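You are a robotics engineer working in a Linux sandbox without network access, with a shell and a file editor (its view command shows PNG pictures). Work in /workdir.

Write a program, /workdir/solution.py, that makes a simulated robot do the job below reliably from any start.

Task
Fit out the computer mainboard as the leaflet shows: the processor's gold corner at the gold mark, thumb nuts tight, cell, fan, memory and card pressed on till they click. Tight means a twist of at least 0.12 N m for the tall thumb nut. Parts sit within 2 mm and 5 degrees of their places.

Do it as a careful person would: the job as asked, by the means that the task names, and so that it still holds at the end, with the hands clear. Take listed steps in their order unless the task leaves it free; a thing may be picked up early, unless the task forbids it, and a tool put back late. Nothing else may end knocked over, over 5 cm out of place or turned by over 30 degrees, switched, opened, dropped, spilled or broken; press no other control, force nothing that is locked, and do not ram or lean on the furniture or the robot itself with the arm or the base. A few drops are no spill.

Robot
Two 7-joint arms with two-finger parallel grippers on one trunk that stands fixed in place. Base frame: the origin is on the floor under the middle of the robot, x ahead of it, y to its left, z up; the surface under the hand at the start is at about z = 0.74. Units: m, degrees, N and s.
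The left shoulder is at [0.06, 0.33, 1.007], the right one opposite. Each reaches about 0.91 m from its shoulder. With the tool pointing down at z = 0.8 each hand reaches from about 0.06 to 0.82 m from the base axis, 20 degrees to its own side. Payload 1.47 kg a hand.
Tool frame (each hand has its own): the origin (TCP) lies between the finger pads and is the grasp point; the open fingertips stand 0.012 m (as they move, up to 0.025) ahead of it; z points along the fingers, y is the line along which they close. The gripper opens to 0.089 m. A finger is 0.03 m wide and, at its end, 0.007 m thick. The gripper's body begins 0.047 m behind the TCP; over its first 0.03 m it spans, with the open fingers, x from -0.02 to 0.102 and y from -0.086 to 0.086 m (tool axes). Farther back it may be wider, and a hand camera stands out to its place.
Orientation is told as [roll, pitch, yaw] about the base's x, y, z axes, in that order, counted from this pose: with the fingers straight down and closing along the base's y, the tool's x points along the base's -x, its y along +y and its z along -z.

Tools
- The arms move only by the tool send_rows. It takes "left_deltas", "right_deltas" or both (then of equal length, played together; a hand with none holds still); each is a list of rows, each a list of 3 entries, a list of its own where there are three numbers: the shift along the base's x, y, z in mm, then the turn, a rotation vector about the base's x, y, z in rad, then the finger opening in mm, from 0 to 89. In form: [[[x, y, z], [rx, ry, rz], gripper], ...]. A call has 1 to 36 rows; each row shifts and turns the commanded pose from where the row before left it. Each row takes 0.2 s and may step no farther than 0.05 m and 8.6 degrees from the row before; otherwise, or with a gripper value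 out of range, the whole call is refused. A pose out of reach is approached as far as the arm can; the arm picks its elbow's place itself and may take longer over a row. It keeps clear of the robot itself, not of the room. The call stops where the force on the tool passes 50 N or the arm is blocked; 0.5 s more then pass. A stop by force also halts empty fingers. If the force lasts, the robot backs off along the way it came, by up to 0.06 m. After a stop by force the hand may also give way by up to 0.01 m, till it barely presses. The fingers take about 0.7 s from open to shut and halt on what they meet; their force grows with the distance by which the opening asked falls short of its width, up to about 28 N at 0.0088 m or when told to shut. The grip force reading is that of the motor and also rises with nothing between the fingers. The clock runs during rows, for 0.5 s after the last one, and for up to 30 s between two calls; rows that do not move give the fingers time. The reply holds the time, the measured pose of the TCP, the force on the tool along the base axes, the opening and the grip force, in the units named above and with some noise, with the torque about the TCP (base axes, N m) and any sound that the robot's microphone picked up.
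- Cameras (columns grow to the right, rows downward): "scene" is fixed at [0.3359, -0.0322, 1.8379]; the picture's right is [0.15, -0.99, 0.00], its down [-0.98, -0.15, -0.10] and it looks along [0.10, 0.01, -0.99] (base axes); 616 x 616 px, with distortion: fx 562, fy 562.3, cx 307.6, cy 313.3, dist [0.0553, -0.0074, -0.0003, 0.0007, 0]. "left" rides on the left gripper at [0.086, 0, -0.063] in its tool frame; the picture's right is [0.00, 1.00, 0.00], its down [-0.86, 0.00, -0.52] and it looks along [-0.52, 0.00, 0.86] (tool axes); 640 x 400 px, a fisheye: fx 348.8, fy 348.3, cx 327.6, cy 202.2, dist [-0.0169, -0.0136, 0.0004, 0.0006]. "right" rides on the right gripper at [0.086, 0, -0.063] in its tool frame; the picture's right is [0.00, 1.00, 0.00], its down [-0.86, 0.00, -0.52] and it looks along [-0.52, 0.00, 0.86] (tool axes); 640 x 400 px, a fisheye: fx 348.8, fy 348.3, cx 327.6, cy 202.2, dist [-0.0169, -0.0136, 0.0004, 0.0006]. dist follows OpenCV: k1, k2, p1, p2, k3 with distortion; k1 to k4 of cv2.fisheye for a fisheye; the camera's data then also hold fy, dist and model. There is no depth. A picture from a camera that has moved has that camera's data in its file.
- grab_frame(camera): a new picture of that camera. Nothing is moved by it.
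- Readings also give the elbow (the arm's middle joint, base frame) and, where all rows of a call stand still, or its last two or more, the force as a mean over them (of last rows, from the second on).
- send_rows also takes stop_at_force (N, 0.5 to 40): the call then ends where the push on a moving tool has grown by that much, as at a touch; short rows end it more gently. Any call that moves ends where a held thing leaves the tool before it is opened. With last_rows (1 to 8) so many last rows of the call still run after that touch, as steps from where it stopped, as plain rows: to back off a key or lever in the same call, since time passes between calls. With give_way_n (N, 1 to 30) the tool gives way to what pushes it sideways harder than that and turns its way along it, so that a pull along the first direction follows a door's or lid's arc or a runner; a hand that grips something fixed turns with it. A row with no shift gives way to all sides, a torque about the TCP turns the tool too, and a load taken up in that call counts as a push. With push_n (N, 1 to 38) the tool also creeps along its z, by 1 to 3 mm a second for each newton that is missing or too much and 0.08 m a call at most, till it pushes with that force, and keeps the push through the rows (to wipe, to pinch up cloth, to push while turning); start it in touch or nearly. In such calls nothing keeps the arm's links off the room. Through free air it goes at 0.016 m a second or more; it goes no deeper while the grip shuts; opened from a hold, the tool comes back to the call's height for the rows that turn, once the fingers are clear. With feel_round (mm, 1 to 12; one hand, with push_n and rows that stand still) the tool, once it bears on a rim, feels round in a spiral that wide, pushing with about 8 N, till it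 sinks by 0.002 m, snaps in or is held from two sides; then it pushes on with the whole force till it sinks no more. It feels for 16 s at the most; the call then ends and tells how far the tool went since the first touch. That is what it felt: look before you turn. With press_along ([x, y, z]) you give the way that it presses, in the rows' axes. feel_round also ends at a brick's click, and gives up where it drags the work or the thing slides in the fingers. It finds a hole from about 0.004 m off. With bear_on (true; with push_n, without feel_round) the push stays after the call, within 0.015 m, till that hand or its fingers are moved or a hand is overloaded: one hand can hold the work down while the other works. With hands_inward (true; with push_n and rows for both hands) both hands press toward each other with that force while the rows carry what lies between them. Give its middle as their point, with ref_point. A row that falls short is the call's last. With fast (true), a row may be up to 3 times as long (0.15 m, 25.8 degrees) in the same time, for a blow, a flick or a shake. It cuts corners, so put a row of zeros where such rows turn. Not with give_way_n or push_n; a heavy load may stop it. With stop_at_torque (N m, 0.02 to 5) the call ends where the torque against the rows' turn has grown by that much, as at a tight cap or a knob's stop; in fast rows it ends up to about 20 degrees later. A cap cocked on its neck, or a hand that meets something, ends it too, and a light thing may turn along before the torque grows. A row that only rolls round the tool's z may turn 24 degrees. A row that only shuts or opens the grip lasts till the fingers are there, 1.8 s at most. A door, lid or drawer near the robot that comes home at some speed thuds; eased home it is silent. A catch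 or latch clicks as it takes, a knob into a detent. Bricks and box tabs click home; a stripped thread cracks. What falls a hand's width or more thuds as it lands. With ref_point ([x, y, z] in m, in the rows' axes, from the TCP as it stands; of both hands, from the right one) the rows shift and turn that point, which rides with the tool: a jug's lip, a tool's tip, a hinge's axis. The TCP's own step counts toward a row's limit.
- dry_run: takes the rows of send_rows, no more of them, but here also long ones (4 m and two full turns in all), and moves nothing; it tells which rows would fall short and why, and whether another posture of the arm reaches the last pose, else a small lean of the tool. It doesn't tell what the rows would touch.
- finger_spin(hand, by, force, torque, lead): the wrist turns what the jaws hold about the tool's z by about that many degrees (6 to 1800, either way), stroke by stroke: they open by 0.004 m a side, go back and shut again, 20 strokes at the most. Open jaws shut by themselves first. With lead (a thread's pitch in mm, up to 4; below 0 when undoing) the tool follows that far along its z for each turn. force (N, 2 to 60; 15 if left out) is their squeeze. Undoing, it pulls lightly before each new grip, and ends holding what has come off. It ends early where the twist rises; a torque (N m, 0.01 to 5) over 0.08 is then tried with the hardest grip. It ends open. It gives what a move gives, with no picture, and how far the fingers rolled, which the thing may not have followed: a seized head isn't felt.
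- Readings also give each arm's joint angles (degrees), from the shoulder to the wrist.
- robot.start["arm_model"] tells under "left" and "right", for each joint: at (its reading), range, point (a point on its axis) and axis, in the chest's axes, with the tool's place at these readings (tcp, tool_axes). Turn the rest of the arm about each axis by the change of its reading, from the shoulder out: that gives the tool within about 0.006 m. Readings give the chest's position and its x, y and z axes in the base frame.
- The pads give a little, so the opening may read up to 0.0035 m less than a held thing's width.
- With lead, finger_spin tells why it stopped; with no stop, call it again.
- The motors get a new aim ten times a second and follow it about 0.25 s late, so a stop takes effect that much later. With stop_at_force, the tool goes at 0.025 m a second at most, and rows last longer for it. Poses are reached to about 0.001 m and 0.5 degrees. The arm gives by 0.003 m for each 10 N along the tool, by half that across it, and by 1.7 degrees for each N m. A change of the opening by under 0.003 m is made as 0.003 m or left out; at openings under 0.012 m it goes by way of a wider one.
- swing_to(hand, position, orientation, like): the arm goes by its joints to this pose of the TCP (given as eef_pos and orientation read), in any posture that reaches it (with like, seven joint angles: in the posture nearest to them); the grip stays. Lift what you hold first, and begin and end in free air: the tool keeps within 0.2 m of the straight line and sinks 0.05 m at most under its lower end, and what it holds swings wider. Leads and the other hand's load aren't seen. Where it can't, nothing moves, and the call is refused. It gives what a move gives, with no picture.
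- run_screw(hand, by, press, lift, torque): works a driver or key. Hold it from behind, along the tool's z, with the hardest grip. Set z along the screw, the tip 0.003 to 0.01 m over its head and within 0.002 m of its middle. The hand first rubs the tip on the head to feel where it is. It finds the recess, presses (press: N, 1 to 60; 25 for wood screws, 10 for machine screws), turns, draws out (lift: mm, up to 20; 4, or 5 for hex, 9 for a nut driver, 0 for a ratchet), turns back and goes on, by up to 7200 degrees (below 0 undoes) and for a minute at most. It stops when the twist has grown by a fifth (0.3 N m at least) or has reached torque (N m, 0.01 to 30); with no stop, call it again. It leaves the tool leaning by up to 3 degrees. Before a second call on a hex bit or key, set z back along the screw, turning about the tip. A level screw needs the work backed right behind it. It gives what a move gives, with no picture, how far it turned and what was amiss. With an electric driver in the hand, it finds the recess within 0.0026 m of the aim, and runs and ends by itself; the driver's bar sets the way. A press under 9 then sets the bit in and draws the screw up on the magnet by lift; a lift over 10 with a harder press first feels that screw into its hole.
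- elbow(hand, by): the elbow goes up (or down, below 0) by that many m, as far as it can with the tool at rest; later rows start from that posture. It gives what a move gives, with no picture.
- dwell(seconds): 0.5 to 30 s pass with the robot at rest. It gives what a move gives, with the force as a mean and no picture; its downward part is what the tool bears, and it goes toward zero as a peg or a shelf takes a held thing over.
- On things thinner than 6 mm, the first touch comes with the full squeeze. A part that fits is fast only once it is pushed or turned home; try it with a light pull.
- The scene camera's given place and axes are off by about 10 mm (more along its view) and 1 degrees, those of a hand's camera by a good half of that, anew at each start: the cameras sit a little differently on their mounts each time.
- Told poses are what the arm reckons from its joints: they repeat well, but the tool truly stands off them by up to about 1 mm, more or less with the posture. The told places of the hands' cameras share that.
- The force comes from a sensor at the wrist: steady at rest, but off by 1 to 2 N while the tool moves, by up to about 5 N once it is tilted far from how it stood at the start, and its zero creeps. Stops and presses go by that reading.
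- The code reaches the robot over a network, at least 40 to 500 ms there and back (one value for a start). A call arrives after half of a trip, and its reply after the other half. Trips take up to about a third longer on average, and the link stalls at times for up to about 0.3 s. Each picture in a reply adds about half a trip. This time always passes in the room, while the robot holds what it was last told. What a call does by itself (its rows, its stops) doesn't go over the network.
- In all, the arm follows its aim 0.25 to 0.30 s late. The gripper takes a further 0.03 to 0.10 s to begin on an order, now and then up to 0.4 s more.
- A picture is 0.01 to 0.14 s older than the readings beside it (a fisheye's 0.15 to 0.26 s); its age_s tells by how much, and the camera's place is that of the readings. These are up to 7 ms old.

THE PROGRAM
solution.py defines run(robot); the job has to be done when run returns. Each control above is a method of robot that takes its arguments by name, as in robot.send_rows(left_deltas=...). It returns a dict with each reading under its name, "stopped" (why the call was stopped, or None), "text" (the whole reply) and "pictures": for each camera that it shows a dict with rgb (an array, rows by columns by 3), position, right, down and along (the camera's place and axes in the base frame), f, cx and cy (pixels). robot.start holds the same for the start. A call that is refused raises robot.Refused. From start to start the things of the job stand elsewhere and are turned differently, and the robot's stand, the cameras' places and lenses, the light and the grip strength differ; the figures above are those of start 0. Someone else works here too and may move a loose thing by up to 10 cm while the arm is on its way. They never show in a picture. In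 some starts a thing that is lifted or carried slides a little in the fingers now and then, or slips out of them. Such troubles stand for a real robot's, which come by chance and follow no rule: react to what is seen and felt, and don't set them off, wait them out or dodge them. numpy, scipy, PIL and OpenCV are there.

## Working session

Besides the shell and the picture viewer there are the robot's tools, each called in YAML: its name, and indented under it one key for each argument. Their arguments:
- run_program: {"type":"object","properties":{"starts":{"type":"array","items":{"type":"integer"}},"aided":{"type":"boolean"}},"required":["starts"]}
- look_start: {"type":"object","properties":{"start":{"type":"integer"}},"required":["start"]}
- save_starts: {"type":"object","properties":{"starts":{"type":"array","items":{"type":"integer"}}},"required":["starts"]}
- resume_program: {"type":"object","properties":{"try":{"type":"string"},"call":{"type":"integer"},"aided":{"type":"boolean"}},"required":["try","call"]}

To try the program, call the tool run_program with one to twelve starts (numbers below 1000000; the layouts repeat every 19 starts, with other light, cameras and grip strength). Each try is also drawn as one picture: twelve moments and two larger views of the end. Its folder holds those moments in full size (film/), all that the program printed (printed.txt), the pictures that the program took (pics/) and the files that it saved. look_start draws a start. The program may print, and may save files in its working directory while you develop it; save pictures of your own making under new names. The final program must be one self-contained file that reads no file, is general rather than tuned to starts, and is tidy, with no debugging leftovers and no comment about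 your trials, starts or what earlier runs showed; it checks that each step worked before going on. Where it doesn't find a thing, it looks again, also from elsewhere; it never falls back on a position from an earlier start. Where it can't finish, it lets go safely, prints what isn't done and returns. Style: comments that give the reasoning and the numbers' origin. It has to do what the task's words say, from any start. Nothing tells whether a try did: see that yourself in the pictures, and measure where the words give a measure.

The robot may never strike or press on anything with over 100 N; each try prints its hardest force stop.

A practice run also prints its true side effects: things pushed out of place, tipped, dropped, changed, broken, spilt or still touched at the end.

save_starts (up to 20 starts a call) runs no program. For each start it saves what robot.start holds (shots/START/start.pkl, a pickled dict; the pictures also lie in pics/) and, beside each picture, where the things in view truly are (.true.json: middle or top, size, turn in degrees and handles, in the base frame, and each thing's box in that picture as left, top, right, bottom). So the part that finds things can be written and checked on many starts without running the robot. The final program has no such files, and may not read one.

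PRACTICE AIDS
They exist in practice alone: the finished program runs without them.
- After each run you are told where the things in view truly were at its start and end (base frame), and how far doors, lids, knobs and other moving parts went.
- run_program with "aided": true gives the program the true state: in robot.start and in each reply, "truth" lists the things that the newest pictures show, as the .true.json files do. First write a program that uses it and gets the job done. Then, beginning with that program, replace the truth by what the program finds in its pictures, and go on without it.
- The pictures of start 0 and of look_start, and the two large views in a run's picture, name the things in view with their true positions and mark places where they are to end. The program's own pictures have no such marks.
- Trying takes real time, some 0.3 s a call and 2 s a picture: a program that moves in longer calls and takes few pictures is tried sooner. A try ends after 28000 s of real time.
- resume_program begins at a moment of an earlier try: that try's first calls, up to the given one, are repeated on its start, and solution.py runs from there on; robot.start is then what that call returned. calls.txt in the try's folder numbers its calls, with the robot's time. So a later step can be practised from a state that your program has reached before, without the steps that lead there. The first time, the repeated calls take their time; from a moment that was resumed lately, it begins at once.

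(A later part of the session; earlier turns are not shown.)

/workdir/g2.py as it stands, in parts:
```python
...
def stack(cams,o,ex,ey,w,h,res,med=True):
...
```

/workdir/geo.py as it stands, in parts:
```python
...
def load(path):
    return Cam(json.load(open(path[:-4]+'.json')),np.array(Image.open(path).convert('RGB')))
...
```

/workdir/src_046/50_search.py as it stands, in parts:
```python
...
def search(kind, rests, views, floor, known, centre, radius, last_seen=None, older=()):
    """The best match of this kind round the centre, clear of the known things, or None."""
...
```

run_program:
  starts: [305,309,310,316,319,321]

```text
start 305: the program ran to its end; ended at 2227 s after 1304 calls; force stops 0; side effects: none; picture: runs/047_start305/film.png
truly, at the start (base frame, m): computer mainboard middle [0.618, -0.035, 0.761], turned -90.0 degrees; processor middle [0.56, 0.155, 0.753], turned -90.0 degrees; finned heat sink middle [0.431, -0.222, 0.759], turned 128.0 degrees; nylon spacer middle [0.453, 0.045, 0.746], turned -147.0 degrees; nylon spacer middle [0.478, 0.338, 0.746], turned -2.0 degrees; nylon spacer middle [0.773, 0.194, 0.746], turned -116.0 degrees; nylon spacer middle [0.468, 0.218, 0.746], turned -69.0 degrees; coin cell middle [0.56, 0.24, 0.753], turned -90.0 degrees; tall thumb nut middle [0.67, 0.281, 0.752], turned 67.0 degrees; tall thumb nut middle [0.706, 0.185, 0.752], turned -69.0 degrees; tall thumb nut middle [0.739, 0.154, 0.75], turned 8.0 degrees; tall thumb nut middle [0.755, 0.077, 0.748], turned -136.0 degrees; square fan middle [0.499, -0.342, 0.747], turned -21.0 degrees; memory stick middle [0.69, -0.194, 0.761], turned -89.0 degrees; memory stick middle [0.69, -0.236, 0.761], turned -89.0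 degrees; network card middle [0.645, -0.441, 0.748], turned 170.0 degrees
truly, at the end (base frame, m): computer mainboard middle [0.617, -0.039, 0.761], turned -91.0 degrees; finned heat sink middle [0.649, -0.021, 0.783], turned -91.0 degrees; nylon spacer middle [0.61, -0.058, 0.762], turned -110.0 degrees; nylon spacer middle [0.611, 0.017, 0.762], turned -111.0 degrees; nylon spacer middle [0.686, -0.059, 0.762], turned -70.0 degrees; coin cell middle [0.575, 0.02, 0.759], turned -103.0 degrees; tall thumb nut middle [0.612, 0.017, 0.793], turned -128.0 degrees; tall thumb nut middle [0.611, -0.058, 0.793], turned -143.0 degrees; tall thumb nut middle [0.687, 0.016, 0.793], turned -4.0 degrees; tall thumb nut middle [0.686, -0.059, 0.793], turned 62.0 degrees; square fan middle [0.649, -0.021, 0.805], turned 89.0 degrees; memory stick middle [0.638, -0.092, 0.774], turned -91.0 degrees; memory stick middle [0.638, -0.112, 0.774], turned -91.0 degrees; network card middle [0.546, -0.008, 0.789], turned -91.0 degrees; peg rest middle [0.628, 0.21, 0.748], turned -90.0 degrees; card rest middle [0.691, -0.268, 0.746], turned -89.0 degrees
the cell has not stayed in its place; trying again
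the spacer has slipped out of the fingers; trying again
the spacer has slipped out of the fingers; trying again
the thumb nut has slipped out of the fingers; trying again
the memory stick lies otherwise than it seemed; trying again

start 309: the program ran to its end; ended at 2623 s after 1260 calls; force stops 0; side effects: none; picture: runs/047_start309/film.png
truly, at the start (base frame, m): computer mainboard middle [0.583, 0.095, 0.761], turned 86.0 degrees; processor middle [0.56, 0.305, 0.753], turned -90.0 degrees; finned heat sink middle [0.38, -0.037, 0.759], turned -39.0 degrees; nylon spacer middle [0.497, 0.241, 0.746], turned 135.0 degrees; nylon spacer middle [0.592, 0.455, 0.75], turned -160.0 degrees; nylon spacer middle [0.494, 0.392, 0.746], turned -54.0 degrees; nylon spacer middle [0.396, 0.262, 0.746], turned 52.0 degrees; coin cell middle [0.56, 0.39, 0.753], turned -90.0 degrees; tall thumb nut middle [0.821, 0.373, 0.747], turned 72.0 degrees; tall thumb nut middle [0.743, 0.323, 0.749], turned 149.0 degrees; tall thumb nut middle [0.663, 0.306, 0.752], turned 54.0 degrees; tall thumb nut middle [0.754, 0.201, 0.748], turned -47.0 degrees; square fan middle [0.494, -0.227, 0.747], turned -58.0 degrees; memory stick middle [0.656, -0.062, 0.761], turned -89.0 degrees; memory stick middle [0.657, -0.104, 0.761], turned -89.0 degrees; network card middle [0.738, -0.22, 0.751], turned 16.0 degrees
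truly, at the end (base frame, m): computer mainboard middle [0.583, 0.095, 0.761], turned 86.0 degrees; finned heat sink middle [0.55, 0.079, 0.783], turned -94.0 degrees; nylon spacer middle [0.511, 0.044, 0.762], turned -154.0 degrees; coin cell middle [0.621, 0.034, 0.759], turned 174.0 degrees; tall thumb nut middle [0.59, 0.114, 0.793], turned 91.0 degrees; tall thumb nut middle [0.515, 0.119, 0.793], turned 137.0 degrees; tall thumb nut middle [0.51, 0.044, 0.793], turned -168.0 degrees; tall thumb nut middle [0.645, 0.09, 0.778], turned -155.0 degrees; square fan middle [0.494, -0.227, 0.747], turned -58.0 degrees; memory stick middle [0.656, -0.062, 0.761], turned -89.0 degrees; memory stick middle [0.657, -0.102, 0.761], turned -89.0 degrees; network card middle [0.738, -0.22, 0.751], turned 16.0 degrees; peg rest middle [0.628, 0.36, 0.748], turned -90.0 degrees; card rest middle [0.657, -0.136, 0.746], turned -89.0 degrees
the thumb nut has slipped out of the fingers; trying again
the thumb nut has slipped out of the fingers; trying again
the thumb nut is not where it was; trying again
the thumb nut is not where it was; trying again
the thumb nut is not where it was; trying again
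the thumb nut is not where it was; trying again
the thumb nut lies otherwise than it seemed; trying again
the thumb nut is not where it was; trying again
the thumb nut is not where it was; trying again
the thumb nut lies otherwise than it seemed; trying again
the thumb nut is not where it was; trying again
the thumb nut is not where it was; trying again
the thumb nut lies otherwise than it seemed; trying again
the thumb nut is not where it was; trying again
the fingers did not get hold of the thumb nut; trying again
the fingers did not get hold of the thumb nut; trying again
the fingers did not get hold of the thumb nut; trying again
the thumb nut is not where it was; trying again
the thumb nut is not where it was; trying again
the thumb nut is not where it was; trying again
the thumb nut lies otherwise than it seemed; trying again
the fingers did not get hold of the thumb nut; trying again
the fingers did not get hold of the thumb nut; trying again
the thumb nut lies otherwise than it seemed; trying again
the fingers did not get hold of the thumb nut; trying again
the thumb nut is not where it was; trying again
the thumb nut lies otherwise than it seemed; trying again
the thumb nut is not where it was; trying again
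the thumb nut lies otherwise than it seemed; trying again
Stopped, as the thumb nut could not be fitted. Not done: 1 x thumb nut, 1 x fan, 2 x memory stick, 1 x card

start 310: the program ran to its end; ended at 1731 s after 1042 calls; force stops 0; side effects: none; picture: runs/047_start310/film.png
truly, at the start (base frame, m): computer mainboard middle [0.602, 0.101, 0.761], turned -91.0 degrees; processor middle [0.56, 0.305, 0.753], turned -90.0 degrees; finned heat sink middle [0.447, -0.115, 0.759], turned 37.0 degrees; nylon spacer middle [0.737, 0.145, 0.746], turned 132.0 degrees; nylon spacer middle [0.467, 0.198, 0.746], turned 7.0 degrees; nylon spacer middle [0.762, 0.405, 0.746], turned -24.0 degrees; nylon spacer middle [0.749, 0.078, 0.746], turned -25.0 degrees; coin cell middle [0.56, 0.39, 0.753], turned -90.0 degrees; tall thumb nut middle [0.708, 0.524, 0.747], turned 3.0 degrees; tall thumb nut middle [0.705, 0.446, 0.752], turned -89.0 degrees; tall thumb nut middle [0.658, 0.322, 0.752], turned -73.0 degrees; tall thumb nut middle [0.718, 0.306, 0.751], turned 2.0 degrees; square fan middle [0.572, -0.317, 0.747], turned -42.0 degrees; memory stick middle [0.648, -0.079, 0.761], turned -91.0 degrees; memory stick middle [0.647, -0.121, 0.761], turned -91.0 degrees; network card middle [0.664, -0.214, 0.752], turned -91.0 degrees
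truly, at the end (base frame, m): computer mainboard middle [0.602, 0.1, 0.761], turned -91.0 degrees; finned heat sink middle [0.634, 0.118, 0.783], turned -90.0 degrees; nylon spacer middle [0.671, 0.08, 0.762], turned -71.0 degrees; nylon spacer middle [0.596, 0.081, 0.762], turned -14.0 degrees; nylon spacer middle [0.597, 0.156, 0.762], turned -171.0 degrees; coin cell middle [0.56, 0.159, 0.759], turned -180.0 degrees; tall thumb nut middle [0.671, 0.08, 0.793], turned 50.0 degrees; tall thumb nut middle [0.672, 0.155, 0.793], turned 112.0 degrees; tall thumb nut middle [0.597, 0.156, 0.793], turned 8.0 degrees; tall thumb nut middle [0.596, 0.081, 0.793], turned 153.0 degrees; square fan middle [0.634, 0.118, 0.805], turned -90.0 degrees; memory stick middle [0.623, 0.027, 0.774], turned -91.0 degrees; memory stick middle [0.623, 0.046, 0.774], turned -91.0 degrees; network card middle [0.53, 0.131, 0.789], turned -91.0 degrees; peg rest middle [0.628, 0.36, 0.748], turned -90.0 degrees; card rest middle [0.646, -0.153, 0.746], turned -91.0 degrees
the fingers did not get hold of the spacer; trying again

start 316: the program ran to its end; ended at 2124 s after 1251 calls; force stops 0; side effects: none; picture: runs/047_start316/film.png
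truly, at the start (base frame, m): computer mainboard middle [0.582, 0.005, 0.761], turned -93.0 degrees; processor middle [0.542, 0.24, 0.753], turned -95.0 degrees; finned heat sink middle [0.469, -0.189, 0.759], turned -27.0 degrees; nylon spacer middle [0.579, 0.359, 0.75], turned 61.0 degrees; nylon spacer middle [0.47, 0.185, 0.746], turned -65.0 degrees; nylon spacer middle [0.517, 0.324, 0.75], turned -24.0 degrees; nylon spacer middle [0.437, 0.129, 0.746], turned 172.0 degrees; coin cell middle [0.549, 0.325, 0.753], turned -95.0 degrees; tall thumb nut middle [0.687, 0.415, 0.747], turned -131.0 degrees; tall thumb nut middle [0.771, 0.294, 0.747], turned 75.0 degrees; tall thumb nut middle [0.684, 0.207, 0.752], turned 60.0 degrees; tall thumb nut middle [0.73, 0.087, 0.747], turned 126.0 degrees; square fan middle [0.383, -0.385, 0.747], turned 49.0 degrees; memory stick middle [0.643, -0.159, 0.761], turned -87.0 degrees; memory stick middle [0.645, -0.201, 0.761], turned -87.0 degrees; network card middle [0.71, -0.343, 0.75], turned 157.0 degrees
truly, at the end (base frame, m): computer mainboard middle [0.581, 0.005, 0.761], turned -93.0 degrees; finned heat sink middle [0.614, 0.021, 0.783], turned 87.0 degrees; nylon spacer middle [0.575, -0.014, 0.762], turned 107.0 degrees; nylon spacer middle [0.578, 0.061, 0.762], turned -115.0 degrees; nylon spacer middle [0.65, -0.018, 0.762], turned 154.0 degrees; coin cell middle [0.542, 0.065, 0.759], turned 171.0 degrees; tall thumb nut middle [0.578, 0.061, 0.793], turned -56.0 degrees; tall thumb nut middle [0.574, -0.014, 0.793], turned 108.0 degrees; tall thumb nut middle [0.653, 0.057, 0.793], turned 2.0 degrees; tall thumb nut middle [0.649, -0.018, 0.793], turned 167.0 degrees; square fan middle [0.614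, 0.021, 0.805], turned 87.0 degrees; memory stick middle [0.6, -0.05, 0.774], turned -93.0 degrees; memory stick middle [0.599, -0.069, 0.774], turned -93.0 degrees; network card middle [0.511, 0.039, 0.789], turned -93.0 degrees; peg rest middle [0.614, 0.289, 0.748], turned -95.0 degrees; card rest middle [0.647, -0.234, 0.746], turned -87.0 degrees
the spacer has slipped out of the fingers; trying again
the spacer lies otherwise than it seemed; trying again
the spacer is not where it was; trying again
the spacer is not where it was; trying again
the card is not where it was; trying again

start 319: the program ran to its end; ended at 1680 s after 988 calls; force stops 0; side effects: none; picture: runs/047_start319/film.png
truly, at the start (base frame, m): computer mainboard middle [0.638, -0.034, 0.761], turned -96.0 degrees; processor middle [0.541, 0.151, 0.753], turned -91.0 degrees; finned heat sink middle [0.397, -0.239, 0.759], turned -125.0 degrees; nylon spacer middle [0.715, 0.362, 0.746], turned 44.0 degrees; nylon spacer middle [0.484, 0.001, 0.746], turned -148.0 degrees; nylon spacer middle [0.47, 0.064, 0.746], turned 32.0 degrees; nylon spacer middle [0.645, 0.39, 0.746], turned -98.0 degrees; coin cell middle [0.543, 0.236, 0.753], turned -91.0 degrees; tall thumb nut middle [0.65, 0.258, 0.751], turned -71.0 degrees; tall thumb nut middle [0.86, 0.21, 0.747], turned 69.0 degrees; tall thumb nut middle [0.718, 0.175, 0.749], turned 24.0 degrees; tall thumb nut middle [0.761, 0.172, 0.748], turned -89.0 degrees; square fan middle [0.454, -0.12, 0.747], turned 100.0 degrees; memory stick middle [0.689, -0.257, 0.761], turned -96.0 degrees; memory stick middle [0.685, -0.299, 0.761], turned -96.0 degrees; network card middle [0.67, -0.434, 0.751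], turned 174.0 degrees
truly, at the end (base frame, m): computer mainboard middle [0.638, -0.035, 0.761], turned -96.0 degrees; finned heat sink middle [0.672, -0.021, 0.783], turned -96.0 degrees; nylon spacer middle [0.63, -0.053, 0.762], turned -72.0 degrees; nylon spacer middle [0.704, -0.062, 0.762], turned -72.0 degrees; nylon spacer middle [0.638, 0.022, 0.762], turned -120.0 degrees; coin cell middle [0.602, 0.028, 0.759], turned -98.0 degrees; tall thumb nut middle [0.713, 0.013, 0.793], turned 146.0 degrees; tall thumb nut middle [0.63, -0.053, 0.793], turned 133.0 degrees; tall thumb nut middle [0.705, -0.062, 0.793], turned 130.0 degrees; tall thumb nut middle [0.638, 0.021, 0.793], turned -120.0 degrees; square fan middle [0.672, -0.021, 0.805], turned 83.0 degrees; memory stick middle [0.651, -0.11, 0.774], turned -96.0 degrees; memory stick middle [0.654, -0.09, 0.774], turned -96.0 degrees; network card middle [0.57, 0.003, 0.789], turned -96.0 degrees; peg rest middle [0.611, 0.204, 0.748], turned -91.0 degrees; card rest middle [0.681, -0.331, 0.746], turned -96.0 degrees

start 321: the program ran to its end; ended at 2063 s after 1064 calls; force stops 0; side effects: none; picture: runs/047_start321/film.png
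truly, at the start (base frame, m): computer mainboard middle [0.622, 0.052, 0.761], turned -88.0 degrees; processor middle [0.56, 0.255, 0.753], turned -90.0 degrees; finned heat sink middle [0.423, -0.084, 0.759], turned -73.0 degrees; nylon spacer middle [0.477, 0.407, 0.746], turned 143.0 degrees; nylon spacer middle [0.39, 0.283, 0.746], turned 34.0 degrees; nylon spacer middle [0.418, 0.171, 0.746], turned 153.0 degrees; nylon spacer middle [0.684, 0.312, 0.75], turned 94.0 degrees; coin cell middle [0.56, 0.34, 0.753], turned -90.0 degrees; tall thumb nut middle [0.829, 0.39, 0.747], turned 61.0 degrees; tall thumb nut middle [0.74, 0.34, 0.75], turned 35.0 degrees; tall thumb nut middle [0.729, 0.288, 0.75], turned 24.0 degrees; tall thumb nut middle [0.667, 0.207, 0.75], turned -124.0 degrees; square fan middle [0.442, -0.318, 0.747], turned -110.0 degrees; memory stick middle [0.674, -0.102, 0.761], turned -91.0 degrees; memory stick middle [0.673, -0.144, 0.761], turned -91.0 degrees; network card middle [0.628, -0.232, 0.751], turned 95.0 degrees
truly, at the end (base frame, m): computer mainboard middle [0.622, 0.052, 0.761], turned -88.0 degrees; processor middle [0.653, 0.071, 0.762], turned -88.0 degrees; finned heat sink middle [0.653, 0.071, 0.783], turned -88.0 degrees; nylon spacer middle [0.615, 0.107, 0.762], turned -83.0 degrees; nylon spacer middle [0.617, 0.032, 0.762], turned 74.0 degrees; nylon spacer middle [0.692, 0.034, 0.762], turned -80.0 degrees; coin cell middle [0.578, 0.108, 0.759], turned -178.0 degrees; tall thumb nut middle [0.69, 0.109, 0.793], turned 93.0 degrees; tall thumb nut middle [0.617, 0.032, 0.793], turned 91.0 degrees; tall thumb nut middle [0.615, 0.107, 0.793], turned 83.0 degrees; tall thumb nut middle [0.692, 0.034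, 0.793], turned 60.0 degrees; square fan middle [0.653, 0.071, 0.805], turned -88.0 degrees; memory stick middle [0.645, -0.002, 0.774], turned -88.0 degrees; memory stick middle [0.646, -0.02, 0.774], turned -88.0 degrees; network card middle [0.549, 0.079, 0.789], turned -88.0 degrees; peg rest middle [0.628, 0.31, 0.748], turned -90.0 degrees
the processor has slipped out of the fingers; trying again
```

```bash
cd /workdir && ls runs/047_start309 runs/047_start309/film && ls runs/047_start309/pics | wc -l && ls runs/047_start309/pics | tail -30 && tail -5 runs/047_start309/calls.txt | cut -c1-250
```

```text
runs/047_start309:
calls.txt
film
film.png
pics
printed.txt
solution.py

runs/047_start309/film:
00_0s.png
01_55s.png
02_119s.png
03_227s.png
04_354s.png
05_544s.png
06_854s.png
07_1056s.png
08_1300s.png
09_1638s.png
10_2147s.png
11_2623s.png
576
950_left.json
950_left.png
953_left.json
953_left.png
956_left.json
956_left.png
959_left.json
959_left.png
962_left.json
962_left.png
965_left.json
965_left.png
968_left.json
968_left.png
973_right.json
973_right.png
976_right.json
976_right.png
979_right.json
979_right.png
982_right.json
982_right.png
988_left.json
988_left.png
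993_right.json
993_right.png
995_right.json
995_right.png
998_right.json
998_right.png
1256 2613.8 s grab_frame
1257 2615.6 s send_rows
1258 2615.7 s grab_frame
1259 2621.5 s swing_to
1260 2622.8 s send_rows
```

View /workdir/runs/047_start309/film.png

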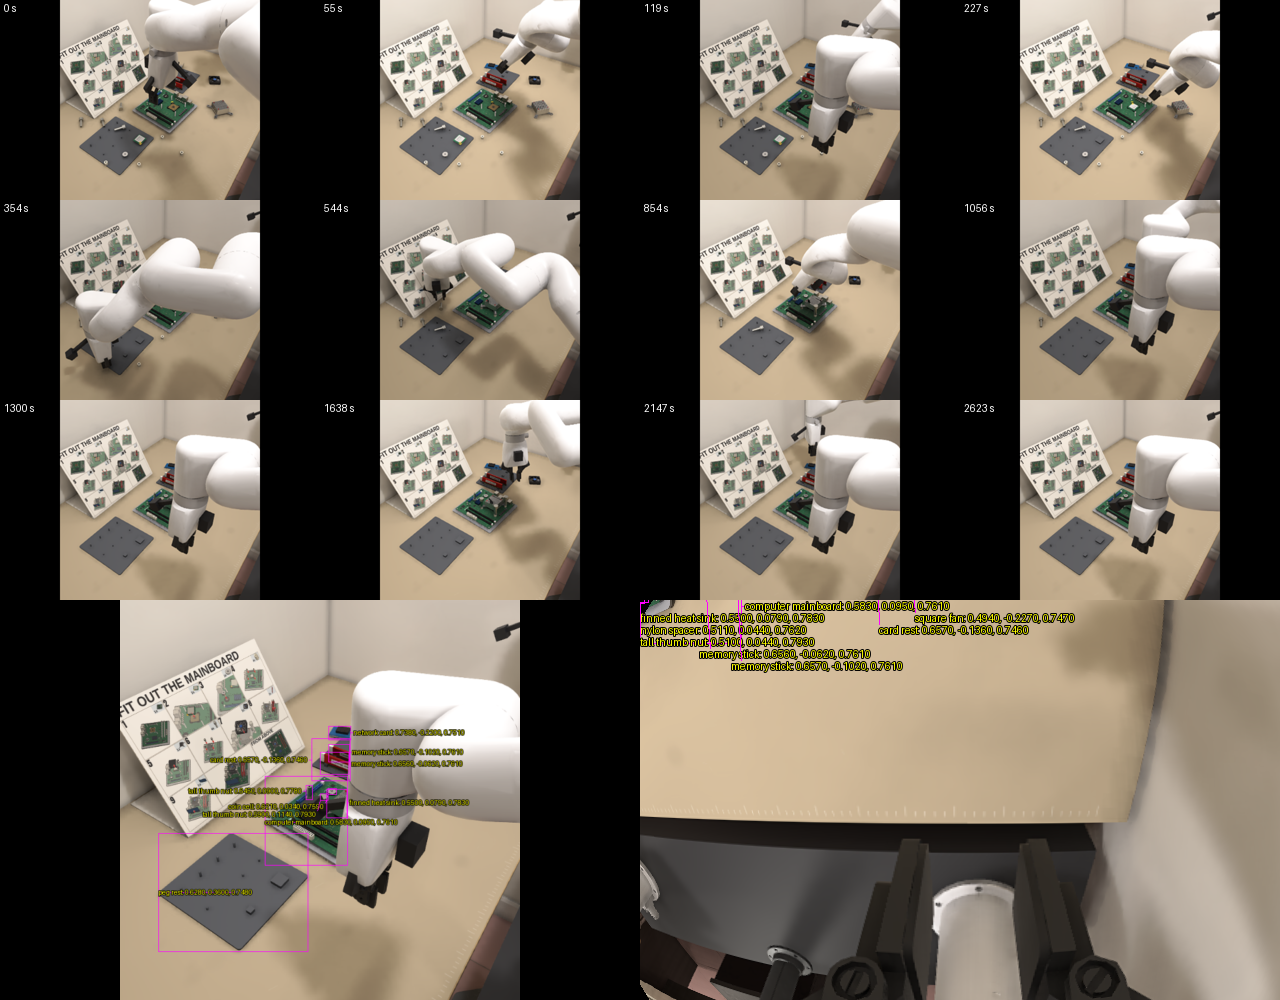

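```bash
cd /workdir && cat > look309.py <<'EOF'
import json, glob, re, sys
import numpy as np, cv2
d='runs/047_start309/pics'
P=np.array([0.645,0.09,0.778])
rows=[]
for f in glob.glob(d+'/*.json'):
    if 'true' in f: continue
    n=int(re.search(r'/(\d+)_',f).group(1))
    j=json.load(open(f))
    if 'scene' in f: continue
    v=P-np.array(j['position'])
    c=np.array([v@j['right'],v@j['down'],v@j['along']])
    if c[2]<=0: continue
    r=np.hypot(c[0],c[1]); th=np.arctan2(r,c[2])
    u=j['cx']+j['f']*th*c[0]/r; w=j['cy']+j['f']*th*c[1]/r
    if 60<u<580 and 50<w<330: rows.append((n,f,u,w,np.linalg.norm(v)))
rows.sort()
print([(r[0],round(r[4],2)) for r in rows if r[0]>600])
sel=[r for r in rows if r[0]>700 and r[4]<0.24]
sel=[sel[i] for i in np.linspace(0,len(sel)-1,20).astype(int)]
tiles=[]
for n,f,u,w,dist in sel:
    im=cv2.imread(f.replace('.json','.png'))
    s=int(349*0.035/dist)
    t=cv2.getRectSubPix(im,(2*s,2*s),(u,w)); t=cv2.resize(t,(256,256),interpolation=cv2.INTER_CUBIC)
    cv2.putText(t,f'{n} {dist:.2f}',(4,16),0,0.55,(0,255,255),2); tiles.append(t)
cv2.imwrite('nut309.png',np.vstack([np.hstack(tiles[i:i+5]) for i in range(0,20,5)]))
EOF
python3 look309.py
```

```text
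[]Traceback (most recent call last):
  File "/workdir/look309.py", line 20, in <module>
    sel=[sel[i] for i in np.linspace(0,len(sel)-1,20).astype(int)]
         ~~~^^^
IndexError: list index out of range
```

View /workdir/nut309.png

```text
The path /workdir/nut309.png does not exist. Please provide a valid path.
```

```bash
cd /workdir && cat runs/047_start309/pics/998_right.json; ls runs/047_start309/pics | sed 's/_.*//' | sort -n | uniq | tr '\n' ' '
```

```text
{"position": [0.6495, -0.0607, 0.9798], "right": [-0.0032, -1.0, -0.0011], "down": [-1.0, 0.0033, -0.0001], "along": [0.0001, 0.0011, -1.0], "f": 348.8, "cx": 327.6, "cy": 202.2, "fy": 348.3, "dist": [-0.0169, -0.0136, 0.0004, 0.0006], "model": "fisheye", "age_s": 0.228}000 006 010 014 018 022 035 038 042 046 050 060 064 067 071 075 078 084 088 091 095 098 104 108 111 114 116 128 132 142 145 148 152 155 157 168 171 196 199 202 206 208 218 221 230 233 235 245 248 257 260 262 272 275 284 287 289 299 302 311 314 317 320 325 327 337 340 348 353 356 359 362 364 375 378 381 385 387 396 399 403 405 414 418 419 426 427 434 437 446 511 513 516 519 522 525 529 532 534 544 548 549 556 557 564 567 576 640 642 652 656 657 663 664 672 675 684 747 749 753 756 759 765 768 771 773 776 779 783 785 788 791 794 796 801 804 807 812 818 821 824 827 830 835 838 841 844 847 850 852 855 858 862 864 867 870 873 875 880 883 886 890 892 895 898 901 904 909 914 916 919 922 925 928 934 937 939 944 947 950 953 956 959 962 965 968 973 976 979 982 988 993 995 998 1001 1004 1006 1016 1019 1022 1025 1033 1036 1039 1041 1051 1054 1057 1059 1062 1065 1068 1070 1073 1076 1082 1085 1088 1091 1094 1097 1100 1103 1106 1111 1114 1117 1120 1123 1126 1128 1131 1134 1138 1140 1148 1151 1154 1156 1159 1161 1170 1173 1176 1178 1189 1192 1195 1197 1200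 1202 1211 1214 1217 1219 1222 1225 1229 1231 1234 1236 1245 1248 1253 1256 1259 1264 1269 1272 1275 1278 1281 1287 1290 1293 1296 1299 1302 1304 1309 1312 1315 1320 1323 1326 1328 
```

```bash
cd /workdir && sed -i "s|re.search(r'/(\\\\d+)_',f)|re.search(r'pics/(\\\\d+)_',f)|" look309.py && python3 look309.py
```

```text
[(672, np.float64(0.18)), (675, np.float64(0.16)), (684, np.float64(0.21)), (747, np.float64(0.22)), (753, np.float64(0.25)), (756, np.float64(0.25)), (765, np.float64(0.24)), (773, np.float64(0.24)), (776, np.float64(0.24)), (783, np.float64(0.31)), (785, np.float64(0.27)), (788, np.float64(0.24)), (801, np.float64(0.25)), (804, np.float64(0.25)), (855, np.float64(0.23)), (867, np.float64(0.26)), (880, np.float64(0.25)), (883, np.float64(0.25)), (895, np.float64(0.25)), (898, np.float64(0.25)), (916, np.float64(0.21)), (919, np.float64(0.25)), (922, np.float64(0.25)), (928, np.float64(0.23)), (934, np.float64(0.29)), (944, np.float64(0.25)), (947, np.float64(0.25)), (953, np.float64(0.23)), (998, np.float64(0.25)), (1016, np.float64(0.23)), (1033, np.float64(0.23)), (1051, np.float64(0.23)), (1059, np.float64(0.21)), (1062, np.float64(0.23)), (1068, np.float64(0.31)), (1070, np.float64(0.27)), (1073, np.float64(0.26)), (1082, np.float64(0.25)), (1085, np.float64(0.25)), (1148, np.float64(0.25)), (1189, np.float64(0.26)), (1211, np.float64(0.24)), (1245, np.float64(0.26)), (1253, np.float64(0.25)), (1256, np.float64(0.25)), (1304, np.float64(0.24)), (1309, np.float64(0.25)), (1312, np.float64(0.25)), (1320, np.float64(0.24))]
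```

View /workdir/nut309.png

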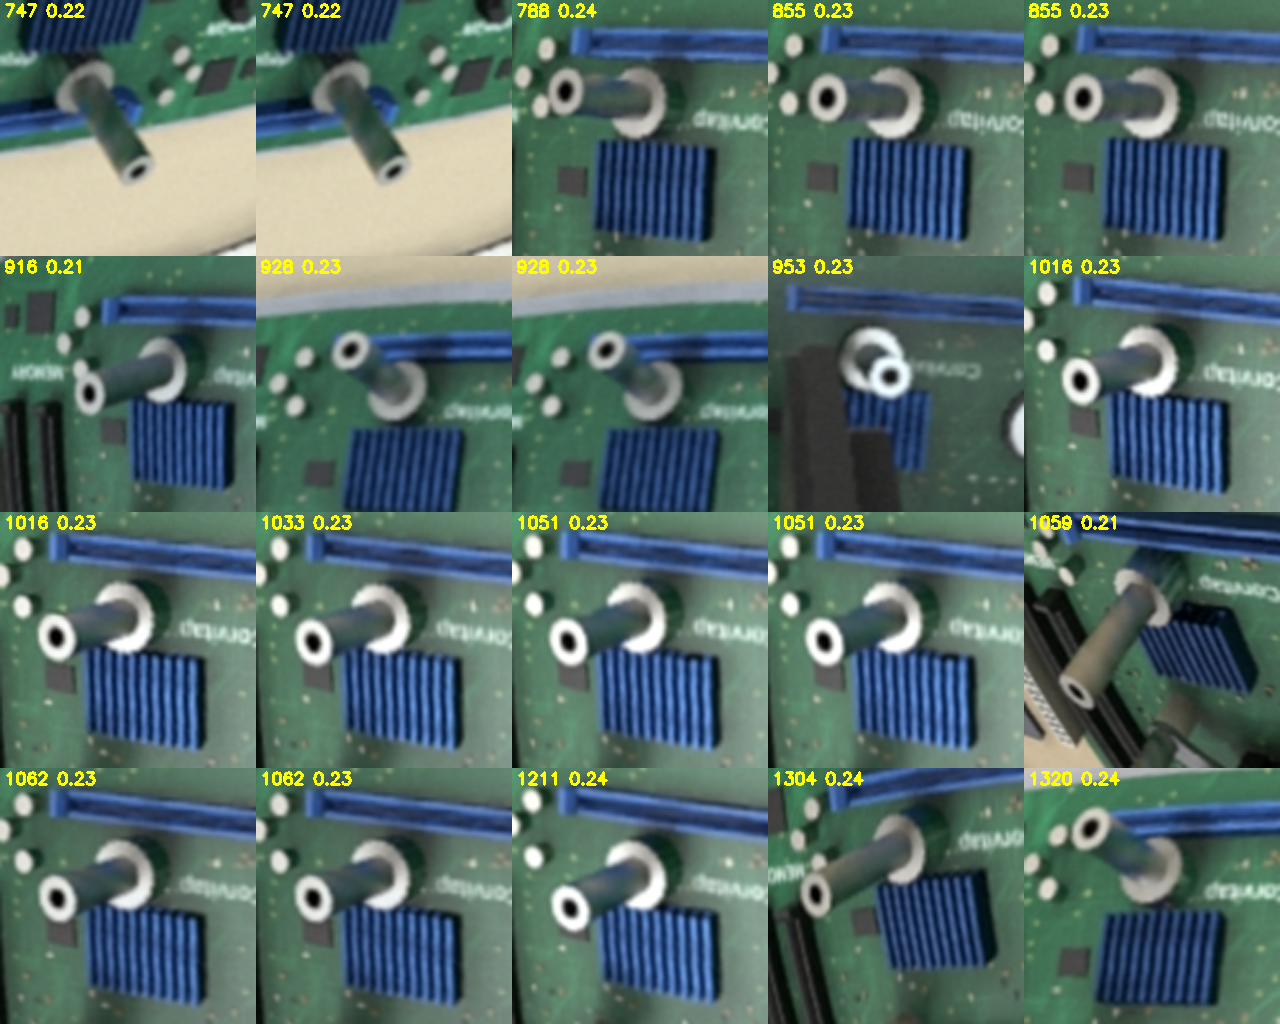

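```bash
cd /workdir && cat > check46.py <<'EOF'
import json, glob, re
import numpy as np, cv2
S={'046_start304':(0.6595,0.040,-88),'046_start307':(0.6688,0.026,-92),'046_start312':(0.6753,0.091,-86),'046_start314':(0.6958,0.075,-85),
'047_start305':(0.649,-0.021,-91),'047_start310':(0.634,0.118,-91),'047_start316':(0.6135,0.0215,-93),'047_start319':(0.6715,-0.0203,-96),'047_start321':(0.6535,0.0705,-88)}
def ortho(f,cx,cy,z,half,n):
    j=json.load(open(f)); im=cv2.imread(f.replace('.json','.png'))
    g=np.linspace(half,-half,n); X,Y=np.meshgrid(cx+g,cy+g,indexing='ij')
    v=np.stack([X,Y,np.full_like(X,z)],-1)-j['position']
    c=np.stack([v@j['right'],v@j['down'],v@j['along']],-1)
    r=np.hypot(c[...,0],c[...,1])+1e-9; th=np.arctan2(r,c[...,2]); k=j['dist']; td=th*(1+k[0]*th**2+k[1]*th**4)
    return cv2.remap(im,(j['cx']+j['f']*td*c[...,0]/r).astype('f'),(j['cy']+j['f']*td*c[...,1]/r).astype('f'),cv2.INTER_CUBIC)
A=[];B=[]
for run,(x,y,a) in S.items():
    fs=sorted((int(re.search(r'pics/(\d+)_',f).group(1)),f) for f in glob.glob(f'runs/{run}/pics/*.json') if 'scene' not in f and 'true' not in f)
    def good(f,P,lim):
        j=json.load(open(f)); v=np.array(P)-j['position']; d=np.linalg.norm(v)
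        return -v[2]/d>lim and v@j['along']/d>0.9 and d<0.33
    c=[(n,f) for n,f in fs if 170<n<380 and good(f,(x,y,0.762),0.93)]
    n,f=c[0]; t=ortho(f,x,y,0.763,0.035,256); cv2.putText(t,f'{run[-3:]} #{n}',(4,16),0,0.55,(0,255,255),2); A.append(t)
    c=[(n,f) for n,f in fs if good(f,(x-0.02,y-0.04,0.78),0.9)]
    n,f=c[-1]; t=ortho(f,x-0.03,y-0.015,0.78,0.12,420); cv2.putText(t,f'{run[-3:]} #{n}/{fs[-1][0]}',(4,16),0,0.55,(0,255,255),2); B.append(t)
A.append(A[0]*0)
cv2.imwrite('cpu46.png',np.vstack([np.hstack(A[:5]),np.hstack(A[5:])]))
cv2.imwrite('end46.png',np.vstack([np.hstack(B[i:i+3]) for i in (0,3,6)]))
EOF
python3 check46.py; grep -n "NUT" src/30_models.py src/50_search.py src/60_grips.py src/70_plan.py src/80_job.py
```

```text
src/50_search.py:93:NUT_LYING = shift(z=7.5) @ turn(y=83.6) @ shift(z=-22.5)  # on its tip and the rim of its knob
src/50_search.py:110:NUT = Kind('thumb nut', nut_shape(), [Rest(NUT_LYING, wobble=6), Rest(yaws=ROUND, wobble=2)], 15, 2.3, 18,
src/60_grips.py:98:    NUT: [*pinches(shift(z=35.5), [0], LEANS[:4], 17.7, 9.5, play=8.5),
src/80_job.py:25:    NUT: Seat(STUDS, 28.5, 22, 18.7, 13.7),
src/80_job.py:32:SEARCH_ORDER = LEAFLET, PEG_MAT, CLIP_MAT, STICK, CARD, FAN, SINK, PROCESSOR, NUT, CELL, SPACER
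src/80_job.py:34:NEAR_PEG_MAT = {PROCESSOR: 120, NUT: 270, CELL: 110, SPACER: 280}
src/80_job.py:584:        for arm, grip in itertools.product(self.arms, (grip for grip in GRIPS[NUT] if grip.use == FIT)):
src/80_job.py:661:        for _ in range(3 if kind is NUT else 0):
```

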